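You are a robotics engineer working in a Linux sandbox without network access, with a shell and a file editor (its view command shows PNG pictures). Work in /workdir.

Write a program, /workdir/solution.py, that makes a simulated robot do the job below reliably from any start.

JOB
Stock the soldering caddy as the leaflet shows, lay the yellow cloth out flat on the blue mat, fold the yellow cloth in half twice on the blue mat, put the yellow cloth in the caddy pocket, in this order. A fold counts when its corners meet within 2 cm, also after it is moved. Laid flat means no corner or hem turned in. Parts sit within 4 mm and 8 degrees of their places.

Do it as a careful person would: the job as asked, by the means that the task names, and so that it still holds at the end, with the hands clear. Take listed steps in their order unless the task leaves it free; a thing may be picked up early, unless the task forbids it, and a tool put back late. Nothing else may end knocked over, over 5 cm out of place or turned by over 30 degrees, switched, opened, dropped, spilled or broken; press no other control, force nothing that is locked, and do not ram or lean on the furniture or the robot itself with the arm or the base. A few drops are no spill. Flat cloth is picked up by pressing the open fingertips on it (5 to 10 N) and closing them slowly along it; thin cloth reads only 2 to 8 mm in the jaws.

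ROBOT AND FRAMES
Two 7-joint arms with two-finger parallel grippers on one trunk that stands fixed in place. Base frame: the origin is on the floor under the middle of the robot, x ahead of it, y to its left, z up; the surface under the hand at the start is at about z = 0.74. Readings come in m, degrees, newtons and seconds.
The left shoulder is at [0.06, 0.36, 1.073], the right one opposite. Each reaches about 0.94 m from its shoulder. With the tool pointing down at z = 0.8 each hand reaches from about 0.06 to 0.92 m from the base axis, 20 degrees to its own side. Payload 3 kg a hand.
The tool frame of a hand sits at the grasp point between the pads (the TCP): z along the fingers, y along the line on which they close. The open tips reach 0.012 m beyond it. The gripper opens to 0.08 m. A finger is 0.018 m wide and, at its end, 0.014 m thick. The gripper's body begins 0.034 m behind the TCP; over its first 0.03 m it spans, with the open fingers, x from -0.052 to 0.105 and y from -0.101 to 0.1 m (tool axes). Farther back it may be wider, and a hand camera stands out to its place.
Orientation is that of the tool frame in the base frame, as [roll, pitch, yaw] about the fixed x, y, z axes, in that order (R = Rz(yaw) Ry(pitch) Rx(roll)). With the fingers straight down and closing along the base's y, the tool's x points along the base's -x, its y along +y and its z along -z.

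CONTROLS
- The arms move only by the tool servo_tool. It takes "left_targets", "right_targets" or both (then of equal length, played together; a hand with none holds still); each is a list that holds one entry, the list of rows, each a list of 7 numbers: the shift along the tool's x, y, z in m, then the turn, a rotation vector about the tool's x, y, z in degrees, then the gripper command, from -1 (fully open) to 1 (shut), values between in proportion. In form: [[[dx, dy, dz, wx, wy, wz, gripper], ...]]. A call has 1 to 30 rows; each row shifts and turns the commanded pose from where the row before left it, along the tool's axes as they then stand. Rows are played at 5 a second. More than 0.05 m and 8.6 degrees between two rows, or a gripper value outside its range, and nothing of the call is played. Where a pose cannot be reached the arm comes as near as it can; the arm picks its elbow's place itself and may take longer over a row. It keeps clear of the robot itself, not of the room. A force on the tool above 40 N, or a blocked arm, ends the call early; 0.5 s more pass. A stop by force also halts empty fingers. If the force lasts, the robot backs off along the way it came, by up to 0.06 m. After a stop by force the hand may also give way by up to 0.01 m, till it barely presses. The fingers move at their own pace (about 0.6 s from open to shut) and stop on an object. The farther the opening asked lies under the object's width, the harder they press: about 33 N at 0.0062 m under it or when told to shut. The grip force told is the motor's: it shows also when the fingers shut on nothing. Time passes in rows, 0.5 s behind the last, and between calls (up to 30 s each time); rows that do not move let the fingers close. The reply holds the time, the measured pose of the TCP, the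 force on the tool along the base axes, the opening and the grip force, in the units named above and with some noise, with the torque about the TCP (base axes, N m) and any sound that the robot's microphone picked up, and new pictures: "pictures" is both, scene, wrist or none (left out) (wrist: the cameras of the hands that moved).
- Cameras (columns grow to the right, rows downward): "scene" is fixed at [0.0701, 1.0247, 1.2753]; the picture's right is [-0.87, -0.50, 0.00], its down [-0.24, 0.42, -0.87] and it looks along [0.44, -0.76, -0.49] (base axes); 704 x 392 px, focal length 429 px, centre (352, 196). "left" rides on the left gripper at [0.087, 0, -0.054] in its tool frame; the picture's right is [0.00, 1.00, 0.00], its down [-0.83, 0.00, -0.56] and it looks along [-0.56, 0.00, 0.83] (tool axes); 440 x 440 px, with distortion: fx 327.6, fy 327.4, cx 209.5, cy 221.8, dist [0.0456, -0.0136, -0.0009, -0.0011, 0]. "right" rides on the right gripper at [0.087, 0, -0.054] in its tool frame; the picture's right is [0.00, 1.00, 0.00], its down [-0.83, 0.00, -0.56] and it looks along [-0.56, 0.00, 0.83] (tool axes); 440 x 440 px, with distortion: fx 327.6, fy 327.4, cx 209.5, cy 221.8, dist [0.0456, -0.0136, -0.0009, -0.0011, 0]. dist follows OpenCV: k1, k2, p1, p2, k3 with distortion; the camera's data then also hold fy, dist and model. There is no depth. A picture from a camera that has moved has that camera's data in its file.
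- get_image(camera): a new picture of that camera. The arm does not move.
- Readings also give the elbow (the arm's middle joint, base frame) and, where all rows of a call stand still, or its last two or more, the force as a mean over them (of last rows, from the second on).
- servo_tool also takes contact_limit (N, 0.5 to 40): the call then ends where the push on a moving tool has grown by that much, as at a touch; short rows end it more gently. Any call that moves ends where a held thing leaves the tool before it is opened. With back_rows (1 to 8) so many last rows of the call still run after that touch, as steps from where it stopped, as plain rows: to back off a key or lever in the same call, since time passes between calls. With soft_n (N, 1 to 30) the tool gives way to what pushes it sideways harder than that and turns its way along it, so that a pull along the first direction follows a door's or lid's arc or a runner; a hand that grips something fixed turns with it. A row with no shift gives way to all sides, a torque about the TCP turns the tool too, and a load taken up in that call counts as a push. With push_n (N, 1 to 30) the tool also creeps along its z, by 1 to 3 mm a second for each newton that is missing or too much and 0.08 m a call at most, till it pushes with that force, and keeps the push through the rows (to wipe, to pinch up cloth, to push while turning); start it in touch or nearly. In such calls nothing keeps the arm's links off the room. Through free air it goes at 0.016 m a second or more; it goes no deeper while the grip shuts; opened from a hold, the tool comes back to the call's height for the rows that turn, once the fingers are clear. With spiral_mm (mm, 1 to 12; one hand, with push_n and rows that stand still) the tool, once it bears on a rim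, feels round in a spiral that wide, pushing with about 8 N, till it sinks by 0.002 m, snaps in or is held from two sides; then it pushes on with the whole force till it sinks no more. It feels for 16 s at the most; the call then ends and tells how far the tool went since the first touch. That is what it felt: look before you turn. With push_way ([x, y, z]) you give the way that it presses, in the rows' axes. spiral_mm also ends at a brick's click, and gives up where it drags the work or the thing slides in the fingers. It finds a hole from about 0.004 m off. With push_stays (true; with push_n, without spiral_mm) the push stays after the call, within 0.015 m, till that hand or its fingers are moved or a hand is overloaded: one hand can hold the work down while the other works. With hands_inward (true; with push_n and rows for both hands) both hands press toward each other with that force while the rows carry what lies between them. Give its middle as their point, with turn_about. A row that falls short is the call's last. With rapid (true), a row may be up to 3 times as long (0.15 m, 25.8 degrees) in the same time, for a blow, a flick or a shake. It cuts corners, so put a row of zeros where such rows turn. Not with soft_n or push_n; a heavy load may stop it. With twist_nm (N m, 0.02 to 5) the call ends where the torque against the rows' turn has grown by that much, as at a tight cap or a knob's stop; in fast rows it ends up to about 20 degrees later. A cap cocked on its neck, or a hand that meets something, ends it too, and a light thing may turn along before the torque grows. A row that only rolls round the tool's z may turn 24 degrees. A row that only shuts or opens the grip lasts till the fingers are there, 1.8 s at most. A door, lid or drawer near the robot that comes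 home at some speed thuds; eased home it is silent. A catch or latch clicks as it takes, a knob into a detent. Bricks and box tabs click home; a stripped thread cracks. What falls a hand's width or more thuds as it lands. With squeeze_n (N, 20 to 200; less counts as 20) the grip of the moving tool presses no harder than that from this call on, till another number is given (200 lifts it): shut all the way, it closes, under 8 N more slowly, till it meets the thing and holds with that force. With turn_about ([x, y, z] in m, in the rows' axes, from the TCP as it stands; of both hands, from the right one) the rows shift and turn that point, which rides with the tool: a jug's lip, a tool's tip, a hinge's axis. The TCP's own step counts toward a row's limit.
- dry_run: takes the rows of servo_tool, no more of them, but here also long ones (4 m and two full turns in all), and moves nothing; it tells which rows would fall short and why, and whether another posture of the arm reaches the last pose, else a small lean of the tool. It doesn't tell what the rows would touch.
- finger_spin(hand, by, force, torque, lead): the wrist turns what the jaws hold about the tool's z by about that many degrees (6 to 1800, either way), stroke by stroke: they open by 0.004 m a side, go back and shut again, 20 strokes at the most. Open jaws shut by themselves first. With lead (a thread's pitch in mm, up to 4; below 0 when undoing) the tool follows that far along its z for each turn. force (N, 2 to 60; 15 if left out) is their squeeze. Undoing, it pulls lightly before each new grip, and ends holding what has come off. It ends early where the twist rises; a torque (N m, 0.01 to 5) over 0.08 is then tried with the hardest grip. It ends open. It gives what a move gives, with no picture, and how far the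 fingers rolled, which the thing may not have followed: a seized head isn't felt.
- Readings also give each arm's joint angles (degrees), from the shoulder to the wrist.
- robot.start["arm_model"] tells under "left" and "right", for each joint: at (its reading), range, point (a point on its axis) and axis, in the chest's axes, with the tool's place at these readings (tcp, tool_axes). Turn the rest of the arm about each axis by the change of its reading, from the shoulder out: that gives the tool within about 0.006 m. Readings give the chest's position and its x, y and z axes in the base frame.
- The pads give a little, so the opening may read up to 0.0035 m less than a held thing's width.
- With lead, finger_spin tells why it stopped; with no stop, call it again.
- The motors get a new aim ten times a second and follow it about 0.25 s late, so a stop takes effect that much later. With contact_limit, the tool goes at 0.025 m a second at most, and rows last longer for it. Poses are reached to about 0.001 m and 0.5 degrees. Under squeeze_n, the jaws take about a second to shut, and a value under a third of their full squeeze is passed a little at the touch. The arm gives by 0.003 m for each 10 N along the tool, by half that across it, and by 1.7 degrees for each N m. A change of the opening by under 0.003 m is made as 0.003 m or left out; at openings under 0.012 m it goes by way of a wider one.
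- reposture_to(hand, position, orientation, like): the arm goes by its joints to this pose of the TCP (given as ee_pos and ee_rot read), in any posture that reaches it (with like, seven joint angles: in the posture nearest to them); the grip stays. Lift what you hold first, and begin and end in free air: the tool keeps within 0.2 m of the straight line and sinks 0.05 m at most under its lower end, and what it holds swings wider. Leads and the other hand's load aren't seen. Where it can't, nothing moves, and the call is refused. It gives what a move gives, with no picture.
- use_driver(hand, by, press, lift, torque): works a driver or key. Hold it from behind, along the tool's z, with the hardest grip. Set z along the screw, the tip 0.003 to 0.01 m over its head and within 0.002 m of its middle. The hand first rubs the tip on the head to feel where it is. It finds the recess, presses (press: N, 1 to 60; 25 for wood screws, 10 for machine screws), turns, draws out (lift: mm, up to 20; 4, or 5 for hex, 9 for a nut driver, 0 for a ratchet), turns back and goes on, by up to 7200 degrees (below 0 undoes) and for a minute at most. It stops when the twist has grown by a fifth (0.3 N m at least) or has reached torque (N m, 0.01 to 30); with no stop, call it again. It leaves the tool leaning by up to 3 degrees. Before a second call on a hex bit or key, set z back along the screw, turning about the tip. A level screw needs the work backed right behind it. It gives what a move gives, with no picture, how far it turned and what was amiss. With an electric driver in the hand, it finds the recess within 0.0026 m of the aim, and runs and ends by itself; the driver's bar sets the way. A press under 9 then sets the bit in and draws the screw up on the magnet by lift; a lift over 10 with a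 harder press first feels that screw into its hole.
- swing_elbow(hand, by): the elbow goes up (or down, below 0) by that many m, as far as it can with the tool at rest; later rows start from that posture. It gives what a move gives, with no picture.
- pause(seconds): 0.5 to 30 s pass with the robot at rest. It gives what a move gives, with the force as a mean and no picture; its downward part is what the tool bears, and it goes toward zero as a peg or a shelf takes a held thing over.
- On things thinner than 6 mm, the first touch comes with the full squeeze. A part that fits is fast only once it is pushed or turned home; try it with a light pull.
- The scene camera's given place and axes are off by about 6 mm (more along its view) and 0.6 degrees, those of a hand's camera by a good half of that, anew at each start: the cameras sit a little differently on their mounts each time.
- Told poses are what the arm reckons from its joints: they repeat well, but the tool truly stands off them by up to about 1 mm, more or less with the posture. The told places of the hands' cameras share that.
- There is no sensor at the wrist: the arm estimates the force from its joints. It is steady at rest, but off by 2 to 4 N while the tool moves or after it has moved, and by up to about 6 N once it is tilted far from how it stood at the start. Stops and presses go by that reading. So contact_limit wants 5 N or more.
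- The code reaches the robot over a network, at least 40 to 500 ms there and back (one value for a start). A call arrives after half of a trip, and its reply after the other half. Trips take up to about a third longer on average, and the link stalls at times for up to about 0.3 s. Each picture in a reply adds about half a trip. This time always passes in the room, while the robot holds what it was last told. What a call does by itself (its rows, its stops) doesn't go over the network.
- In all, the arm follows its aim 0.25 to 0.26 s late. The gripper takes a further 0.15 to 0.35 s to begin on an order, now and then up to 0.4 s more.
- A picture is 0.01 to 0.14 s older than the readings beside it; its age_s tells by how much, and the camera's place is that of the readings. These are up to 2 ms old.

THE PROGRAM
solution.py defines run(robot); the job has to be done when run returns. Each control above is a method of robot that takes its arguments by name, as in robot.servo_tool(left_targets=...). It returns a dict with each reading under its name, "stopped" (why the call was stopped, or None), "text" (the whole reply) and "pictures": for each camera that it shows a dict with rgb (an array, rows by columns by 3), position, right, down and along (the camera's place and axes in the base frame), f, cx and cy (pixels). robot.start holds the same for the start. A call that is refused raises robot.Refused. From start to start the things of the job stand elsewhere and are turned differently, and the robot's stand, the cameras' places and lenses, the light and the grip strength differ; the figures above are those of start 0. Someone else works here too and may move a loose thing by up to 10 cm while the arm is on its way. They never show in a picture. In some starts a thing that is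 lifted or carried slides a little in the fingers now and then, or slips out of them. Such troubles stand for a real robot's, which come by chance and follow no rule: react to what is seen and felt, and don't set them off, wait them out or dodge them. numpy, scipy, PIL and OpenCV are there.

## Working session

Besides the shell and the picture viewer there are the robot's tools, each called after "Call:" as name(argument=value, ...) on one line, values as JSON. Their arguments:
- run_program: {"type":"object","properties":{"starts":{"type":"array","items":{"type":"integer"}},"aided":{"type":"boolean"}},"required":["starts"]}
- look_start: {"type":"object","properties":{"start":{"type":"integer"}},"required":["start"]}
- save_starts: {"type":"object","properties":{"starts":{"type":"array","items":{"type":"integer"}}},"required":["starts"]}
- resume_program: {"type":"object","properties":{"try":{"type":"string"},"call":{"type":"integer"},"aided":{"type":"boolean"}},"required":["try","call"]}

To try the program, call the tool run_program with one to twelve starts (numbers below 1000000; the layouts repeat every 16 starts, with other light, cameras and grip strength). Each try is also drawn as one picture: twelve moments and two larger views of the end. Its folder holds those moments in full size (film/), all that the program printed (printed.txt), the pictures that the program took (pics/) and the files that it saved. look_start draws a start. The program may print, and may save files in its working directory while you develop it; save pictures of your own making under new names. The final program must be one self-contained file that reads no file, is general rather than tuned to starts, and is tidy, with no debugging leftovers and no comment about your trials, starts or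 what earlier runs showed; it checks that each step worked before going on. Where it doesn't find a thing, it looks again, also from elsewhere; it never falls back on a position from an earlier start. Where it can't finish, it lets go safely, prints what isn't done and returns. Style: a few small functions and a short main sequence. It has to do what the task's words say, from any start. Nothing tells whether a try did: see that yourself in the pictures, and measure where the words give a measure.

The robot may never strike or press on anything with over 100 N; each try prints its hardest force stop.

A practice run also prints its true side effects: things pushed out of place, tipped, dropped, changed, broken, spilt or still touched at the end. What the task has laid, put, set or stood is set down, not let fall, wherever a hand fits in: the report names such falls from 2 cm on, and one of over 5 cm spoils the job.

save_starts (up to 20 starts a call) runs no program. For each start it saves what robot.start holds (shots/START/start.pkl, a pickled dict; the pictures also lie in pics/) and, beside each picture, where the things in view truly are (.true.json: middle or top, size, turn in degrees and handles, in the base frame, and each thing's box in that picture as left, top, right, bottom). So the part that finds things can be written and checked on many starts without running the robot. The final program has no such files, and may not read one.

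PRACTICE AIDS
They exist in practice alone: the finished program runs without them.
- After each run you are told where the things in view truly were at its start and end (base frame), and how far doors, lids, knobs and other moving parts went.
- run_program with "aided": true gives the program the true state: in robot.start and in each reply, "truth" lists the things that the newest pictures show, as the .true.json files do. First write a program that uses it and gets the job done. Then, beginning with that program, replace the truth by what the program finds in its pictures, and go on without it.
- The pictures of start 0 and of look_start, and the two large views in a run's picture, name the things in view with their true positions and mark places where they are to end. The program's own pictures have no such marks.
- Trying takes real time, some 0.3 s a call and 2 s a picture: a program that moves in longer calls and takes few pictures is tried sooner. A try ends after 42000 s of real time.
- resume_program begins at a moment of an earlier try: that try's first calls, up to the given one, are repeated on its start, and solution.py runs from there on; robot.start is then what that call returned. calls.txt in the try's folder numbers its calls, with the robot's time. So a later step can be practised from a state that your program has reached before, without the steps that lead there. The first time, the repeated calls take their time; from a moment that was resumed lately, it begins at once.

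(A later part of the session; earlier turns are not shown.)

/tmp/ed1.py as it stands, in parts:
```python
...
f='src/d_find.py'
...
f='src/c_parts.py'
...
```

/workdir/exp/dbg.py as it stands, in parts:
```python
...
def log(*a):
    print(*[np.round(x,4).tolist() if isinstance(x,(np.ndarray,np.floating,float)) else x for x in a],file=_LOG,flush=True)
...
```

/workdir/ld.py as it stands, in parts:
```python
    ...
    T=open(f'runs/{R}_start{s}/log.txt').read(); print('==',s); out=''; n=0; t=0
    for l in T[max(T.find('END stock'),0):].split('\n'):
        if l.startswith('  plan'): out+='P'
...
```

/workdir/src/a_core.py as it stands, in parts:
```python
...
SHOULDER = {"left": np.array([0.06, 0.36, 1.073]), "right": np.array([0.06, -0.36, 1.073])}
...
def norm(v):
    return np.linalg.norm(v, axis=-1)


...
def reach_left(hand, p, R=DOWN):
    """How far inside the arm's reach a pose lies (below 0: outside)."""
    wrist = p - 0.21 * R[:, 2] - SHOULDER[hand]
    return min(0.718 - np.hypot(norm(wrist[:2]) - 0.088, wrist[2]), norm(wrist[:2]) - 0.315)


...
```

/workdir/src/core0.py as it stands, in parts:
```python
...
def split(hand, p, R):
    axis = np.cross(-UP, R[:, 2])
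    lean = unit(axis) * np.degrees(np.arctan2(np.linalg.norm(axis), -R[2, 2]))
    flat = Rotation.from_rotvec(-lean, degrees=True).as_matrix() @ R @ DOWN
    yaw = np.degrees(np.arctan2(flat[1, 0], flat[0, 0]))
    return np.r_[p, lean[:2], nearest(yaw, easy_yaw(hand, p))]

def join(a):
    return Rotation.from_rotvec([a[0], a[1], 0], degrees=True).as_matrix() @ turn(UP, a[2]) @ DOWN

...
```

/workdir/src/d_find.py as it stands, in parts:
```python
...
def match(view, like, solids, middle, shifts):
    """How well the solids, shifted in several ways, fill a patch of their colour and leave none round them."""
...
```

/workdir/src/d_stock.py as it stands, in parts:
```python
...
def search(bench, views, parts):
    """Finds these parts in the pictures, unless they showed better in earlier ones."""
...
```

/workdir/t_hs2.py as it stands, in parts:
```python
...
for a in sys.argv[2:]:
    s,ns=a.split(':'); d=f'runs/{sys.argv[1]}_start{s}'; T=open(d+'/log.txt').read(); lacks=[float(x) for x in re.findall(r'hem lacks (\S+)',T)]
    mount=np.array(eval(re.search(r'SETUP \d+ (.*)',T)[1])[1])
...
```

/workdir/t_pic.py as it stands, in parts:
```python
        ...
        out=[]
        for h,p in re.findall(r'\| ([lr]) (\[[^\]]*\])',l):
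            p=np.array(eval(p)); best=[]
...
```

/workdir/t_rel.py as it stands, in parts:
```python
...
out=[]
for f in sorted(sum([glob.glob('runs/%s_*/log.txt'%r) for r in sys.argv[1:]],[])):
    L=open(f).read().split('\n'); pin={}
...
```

View /workdir/runs/048_start742/film.png

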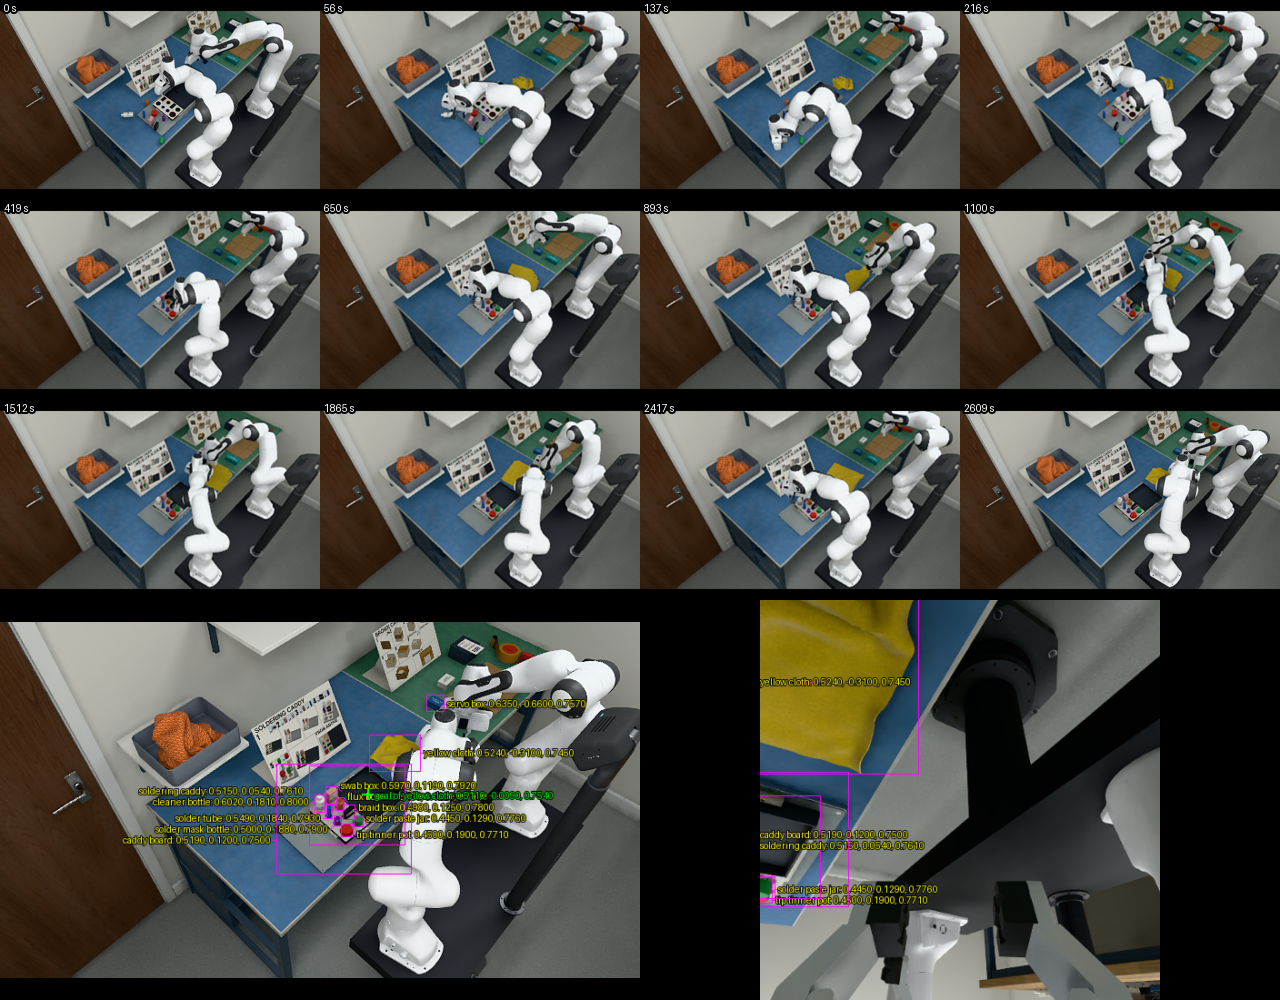

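```bash
cd /workdir && cat > t_force.py <<'E'
from off import *
import re
rows=[]
for d in sorted(sum([glob.glob('runs/%s_*'%r) for r in sys.argv[1:]],[])):
    T=open(d+'/log.txt').read(); st={'l':0,'r':0}; row={}
    for l in T[max(T.find('END stock'),0):].split('\n'):
        m=re.match(r'  STOP \S+ stopped in row (\d+) \((.)\w+ hand\): the force on the tool passed its limit at (\d+)',l)
        if m and int(m[3])>st[m[2]]: st[m[2]]=int(m[3]); row[m[2]]=int(m[1])
        if l.startswith(('state','close')): st={'l':0,'r':0}
        if l.startswith('pinched'):
            s=eval(re.search(r'stretch (\[.*?\])',l)[1].replace('  ',' ').replace('[ ','[').replace(' ]',']').replace(', ',' ').replace('  ',' ').replace(' ',',')) if 'stretch' in l else None
            for i,(h,p) in enumerate(re.findall(r'\| ([lr]) (\[[^\]]*\])',l)):
                p=np.array(eval(p)); H={'l':'left','r':'right'}[h]
                rows.append((d[5:8]+d[-4:],l.split()[1],h,s[i],S.norm(p[:2]-S.SHOULDER[H][:2]),S.reach_left(H,p),st[h],row.get(h),p[:2].round(2).tolist(),len(s)))
            st={'l':0,'r':0}
for h in 'lr':
    R=[r for r in rows if r[2]==h]; d=np.array([r[4] for r in R]); f=np.array([r[6] for r in R]); s=np.array([r[3] for r in R])
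    print(h,'by stretch',[(round(a,2),int(((s>=a)&(s<a+.04)).sum()),int((f[(s>=a)&(s<a+.04)]>0).sum())) for a in np.arange(-.2,.4,.04) if ((s>=a)&(s<a+.04)).any()])
for r in rows:
    if r[6]: print(*[round(x,3) if isinstance(x,float) else x for x in r])
E
python3 t_force.py 039 040 043 044 048
```

```text
l by stretch [(np.float64(0.0), 3, 0), (np.float64(0.04), 7, 1), (np.float64(0.08), 27, 1), (np.float64(0.12), 66, 6), (np.float64(0.16), 119, 2), (np.float64(0.2), 201, 1), (np.float64(0.24), 116, 0), (np.float64(0.28), 228, 0), (np.float64(0.32), 22, 0)]
r by stretch [(np.float64(-0.16), 3, 0), (np.float64(-0.12), 23, 4), (np.float64(-0.08), 30, 10), (np.float64(-0.04), 78, 3), (np.float64(0.0), 110, 5), (np.float64(0.04), 270, 7), (np.float64(0.08), 190, 0), (np.float64(0.12), 150, 1), (np.float64(0.16), 88, 0), (np.float64(0.2), 32, 0), (np.float64(0.24), 3, 0)]
039t641 Pinch r -0.03 0.436 0.121 56 13 [0.5, -0.36] 2
039t641 Ridge r 0.07 0.539 0.224 65 7 [0.6, -0.35] 2
039t641 Pinch r -0.01 0.5 0.185 53 4 [0.55, -0.27] 2
039t642 HemRidge l 0.13 0.637 0.159 64 1 [0.51, -0.09] 2
039t642 Pinch r -0.04 0.43 0.115 48 16 [0.46, -0.2] 2
039t643 Pinch r -0.06 0.404 0.089 55 14 [0.45, -0.46] 2
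039t643 Pinch r -0.07 0.391 0.076 43 15 [0.44, -0.43] 2
039t644 Pinch r 0.02 0.49 0.175 53 15 [0.54, -0.28] 2
039t655 HemRidge l 0.21 0.71 0.087 50 1 [0.43, -0.24] 2
040t660 HemRidge l 0.17 0.676 0.121 55 3 [0.44, -0.2] 2
040t661 Pinch r -0.07 0.386 0.071 50 11 [0.44, -0.43] 2
040t665 Pinch r -0.04 0.425 0.11 44 15 [0.48, -0.42] 2
040t674 HemRidge l 0.13 0.63 0.166 58 8 [0.5, -0.09] 2
040t680 Ridge l 0.11 0.579 0.216 46 6 [0.38, -0.12] 2
040t687 Pinch r -0.09 0.36 0.045 48 14 [0.41, -0.29] 2
043t690 HemRidge l 0.13 0.647 0.149 52 8 [0.51, -0.1] 2
043t695 Pinch r 0.03 0.504 0.189 50 16 [0.56, -0.34] 1
043t695 Pinch r -0.06 0.409 0.094 52 12 [0.47, -0.41] 2
043t698 Ridge r 0.07 0.529 0.214 55 7 [0.58, -0.45] 2
043t701 Ridge r 0.04 0.494 0.179 48 7 [0.55, -0.41] 2
044t721 HemRidge l 0.16 0.662 0.135 52 12 [0.49, -0.14] 2
044t722 Pinch l 0.05 0.516 0.201 55 1 [0.44, 0.01] 2
044t722 Ridge r 0.08 0.551 0.236 59 8 [0.6, -0.27] 2
044t722 HemRidge l 0.13 0.628 0.167 60 4 [0.5, -0.08] 2
044t724 Pinch r 0.07 0.537 0.222 51 3 [0.6, -0.33] 2
044t729 Pinch r -0.1 0.365 0.05 60 15 [0.42, -0.44] 2
044t731 Pinch r -0.05 0.42 0.105 56 4 [0.48, -0.42] 2
044t731 Ridge r 0.07 0.539 0.224 82 6 [0.6, -0.35] 2
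044t731 HemRidge l 0.19 0.688 0.108 53 3 [0.47, -0.19] 2
048t737 HemRidge l 0.16 0.648 0.148 65 8 [0.48, -0.13] 2
048t737 Pinch r -0.04 0.429 0.114 50 13 [0.49, -0.36] 2
048t741 Ridge r 0.06 0.524 0.209 68 6 [0.58, -0.41] 2
048t742 Pinch r -0.12 0.352 0.037 48 16 [0.37, -0.2] 2
048t742 Pinch r -0.12 0.352 0.037 54 16 [0.41, -0.35] 2
048t742 Pinch r -0.07 0.395 0.08 42 7 [0.44, -0.47] 2
048t747 Ridge r 0.07 0.543 0.228 71 5 [0.6, -0.37] 2
048t749 Pinch r -0.03 0.437 0.122 42 11 [0.49, -0.45] 2
048t749 Ridge r 0.02 0.474 0.159 67 6 [0.53, -0.43] 2
048t749 Pinch r 0.16 0.622 0.173 49 3 [0.68, -0.38] 2
048t749 Ridge r 0.04 0.49 0.175 66 7 [0.55, -0.39] 2
048t750 Pinch r -0.04 0.428 0.113 52 10 [0.47, -0.5] 2
```

```bash
cd /workdir; grep -n -A12 "plan 4.6961" runs/048_start737/log.txt | cut -c1-260
```

```text
804:  plan 4.6961 left [[0.7327, -0.07], [0.7357, -0.3511]] 0.1567
805-  STOP 3620.2 stopped in row 5 (left hand): the force on the tool passed its limit at 67 N (the readings are from after the stop); the commanded pose is now the mea
806-  PINCH FAILED
807-state [[0.736, -0.354, 0.751], [0.727, -0.063, 0.751], [0.494, -0.062, 0.75], [0.456, -0.348, 0.756]] open 0.9 top 0.759 
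808-  flat? 0.903 [0.267, 0.2935] [0.002, 0.003, 0.0, 0.004] 0.0061
809-close [[0.736, -0.354, 0.751], [0.727, -0.063, 0.751], [0.494, -0.062, 0.75], [0.456, -0.348, 0.756]] open 0.9 top 0.759 
810-  flat? 0.915 [0.2673, 0.2948] [0.002, 0.005, 0.002, 0.003] 0.0048
811-  flat? 0.915 [0.2673, 0.2948] [0.002, 0.005, 0.002, 0.003] 0.0048
812-  plan 3.68 left [[0.7325, -0.0699], [0.7357, -0.3511]] 0.1566
813-  STOP 3642.3 stopped in row 5 (left hand): the force on the tool passed its limit at 84 N (the readings are from after the stop); the commanded pose is now the mea
814-  PINCH FAILED
815-  unwind right [-14.4, -11.0, 32.8, 116.6, 8.8, 82.2, 15.6] [27.3, -9.2, -6.2, 117.0, 2.9, 81.4, 20.6]
816-state [[0.736, -0.354, 0.751], [0.727, -0.063, 0.751], [0.494, -0.062, 0.75], [0.456, -0.348, 0.756]] open 0.9 top 0.759 
```

```bash
cd /workdir && cat > t_far.py <<'E'
from off import *
import re
R=[]
for d in sorted(sum([glob.glob('runs/%s_*'%r) for r in sys.argv[1:]],[])):
    L=open(d+'/log.txt').read().split('\n')
    for i,l in enumerate(L):
        m=re.match(r'  plan \S+ \w+ (\[\[.*\]\]) (\S+)',l)
        if m:
            p=np.array(eval(m[1])); nxt=[]
            for k in L[i+1:]:
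                if k.startswith(('state','close')): break
                nxt.append(k)
            t='\n'.join(nxt); pre=t.split('pinched')[0]
            R.append((d[5:8]+d[-4:],S.norm(p[0]-[.06,.36]),float(m[2]),'pinched' not in t,re.findall(r'limit at (\d+)',pre),'blocked' in t,'SHORT' in t,'ENDED' in t,p.round(2).tolist()))
r=np.array([x[1] for x in R]); e=np.array([x[2] for x in R]); bad=np.array([x[3] for x in R]); bl=np.array([x[5] for x in R]); sh=np.array([x[6] or x[7] for x in R])
print('reach',[(round(float(a),2),int(((r>=a)&(r<a+.01)).sum()),int(bad[(r>=a)&(r<a+.01)].sum())) for a in np.arange(.74,.84,.01)])
print('elbow n,blocked,short',[(round(float(a),3),int(m.sum()),int(bl[m].sum()),int(sh[m].sum())) for a in np.arange(.055,.16,.01) for m in [(e>=a)&(e<a+.01)]])
for x in R:
    if x[3] or x[5]: print(*[round(v,3) if isinstance(v,float) else v for v in x])
E
python3 t_far.py 039 040 043 044 048; grep -n -B3 -A25 "plan 1.502" runs/048_start742/log.txt | cut -c1-200
```

```text
reach [(0.74, 29, 0), (0.75, 24, 0), (0.76, 30, 0), (0.77, 26, 2), (0.78, 35, 1), (0.79, 51, 3), (0.8, 49, 2), (0.81, 48, 1), (0.82, 28, 0), (0.83, 10, 0)]
elbow n,blocked,short [(0.055, 134, 5, 49), (0.065, 66, 2, 19), (0.075, 68, 0, 25), (0.085, 81, 0, 27), (0.095, 77, 0, 17), (0.105, 43, 0, 5), (0.115, 21, 0, 6), (0.125, 28, 0, 7), (0.135, 23, 0, 3), (0.145, 41, 0, 7), (0.155, 12, 0, 3)]
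039t644 0.807 0.081 True ['55'] False False False [[0.63, -0.21], [0.49, -0.29]]
039t644 0.774 0.074 True ['57'] False True False [[0.61, -0.19], [0.52, -0.29]]
039t644 0.715 0.099 True ['176'] False False False [[0.59, -0.12], [0.57, -0.34]]
039t648 0.584 0.07 False [] True False True [[0.33, -0.16], [0.4, -0.34]]
039t648 0.781 0.097 True ['100'] False False False [[0.64, -0.17], [0.59, -0.37]]
039t648 0.809 0.095 True ['226'] False False False [[0.65, -0.2], [0.58, -0.41]]
040t656 0.782 0.063 False [] True False False [[0.68, -0.12], [0.62, -0.24]]
040t682 0.783 0.056 False [] True False True [[0.54, -0.26], [0.62, -0.44]]
043t705 0.777 0.142 True ['40'] False False False [[0.72, -0.05], [0.74, -0.31]]
043t710 0.684 0.066 False [] True False False [[0.37, -0.25], [0.46, -0.46]]
043t715 0.828 0.058 False [] True True False [[0.66, -0.21], [0.59, -0.34]]
044t728 0.795 0.058 True ['44'] False True False [[0.64, -0.18], [0.65, -0.35]]
048t737 0.81 0.106 True ['77'] False False False [[0.74, -0.09], [0.75, -0.34]]
048t737 0.798 0.157 True ['67'] False False False [[0.73, -0.07], [0.74, -0.35]]
048t737 0.798 0.157 True ['84'] False False False [[0.73, -0.07], [0.74, -0.35]]
048t742 0.711 0.058 False [] True False True [[0.55, -0.15], [0.67, -0.29]]
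048t746 0.742 0.059 False [] True False False [[0.48, -0.25], [0.51, -0.48]]
469-state [[0.593, -0.354, 0.741], [0.546, -0.158, 0.766], [0.58, -0.312, 0.751], [0.578, -0.507, 0.741]] open 0.56 top 0.789 
470-  flat? 0.548 [0.1514, 0.3431] [0.029, 0.032, 0.028, 0.022] 0.0429
471-  flat? 0.548 [0.1514, 0.3431] [0.029, 0.032, 0.028, 0.022] 0.0429
472:  plan 1.502 left [[0.552, -0.1531], [0.6664, -0.2928]] 0.0582
473-  STOP 2475.5 stopped in row 2 (left hand): the arm was blocked (hand on the other arm); the commanded pose is now the measured one
474-pinched Pinch 1 stretch [0.22 0.11] t 2475.5 real 3590 | l [0.5297, -0.1801, 0.7562] F [1.9, 0.9, 0.8] w 0.0035 | r [0.6312, -0.2987, 0.7555] F [-1.3, 2.3, 0.2] w 0.0048
475-  ENDED 2476.7 1 19 0.0154
476-  STOP 2478.2 stopped in row 2 (right hand): the arm was blocked; the commanded pose is now the measured one
477-  LAG 2478.2 8
478-  STOP 2480.9 stopped in row 2 (left hand): the arm was blocked (arm near the other arm); the commanded pose is now the measured one
479-tightened 0.156 to 0.148 t 2480.9 real 3613 | l [0.5408, -0.1872, 0.8066] F [2.2, 0.4, -0.5] w 0.0026 | r [0.6339, -0.3094, 0.8208] F [-0.8, 2.2, -0.4] w 0.0042
480-  STOP 2482.3 stopped in row 1 (left hand): the arm was blocked (arm near the other arm); the commanded pose is now the measured one
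481-  STOP 2490.3 stopped in row 30 (left hand): the arm was blocked (arm near the other arm); the commanded pose is now the measured one
482-  ENDED 2492.2 1 5 0.0198
483-  ENDED 2493.6 1 4 0.0067
484-  ENDED 2495.6 1 3 0.0248
485-  ENDED 2496.7 1 2 0.0407
486-  LAG 2496.7 2
487-  ENDED 2497.9 1 2 0.0286
488-  LAG 2497.9 2
489-  ENDED 2499.2 1 2 0.0258
490-  LAG 2499.2 2
491-  ENDED 2500.3 1 2 0.0265
492-  LAG 2500.3 2
493-  ENDED 2501.8 1 2 0.0261
494-  LAG 2501.8 2
495-  STOP 2503.0 stopped in row 2 (left hand): the arm was blocked (arm near the other arm); the commanded pose is now the measured one
496-  laid flipped True
497-  ENDED 2505.8 6 10 0.0069
```

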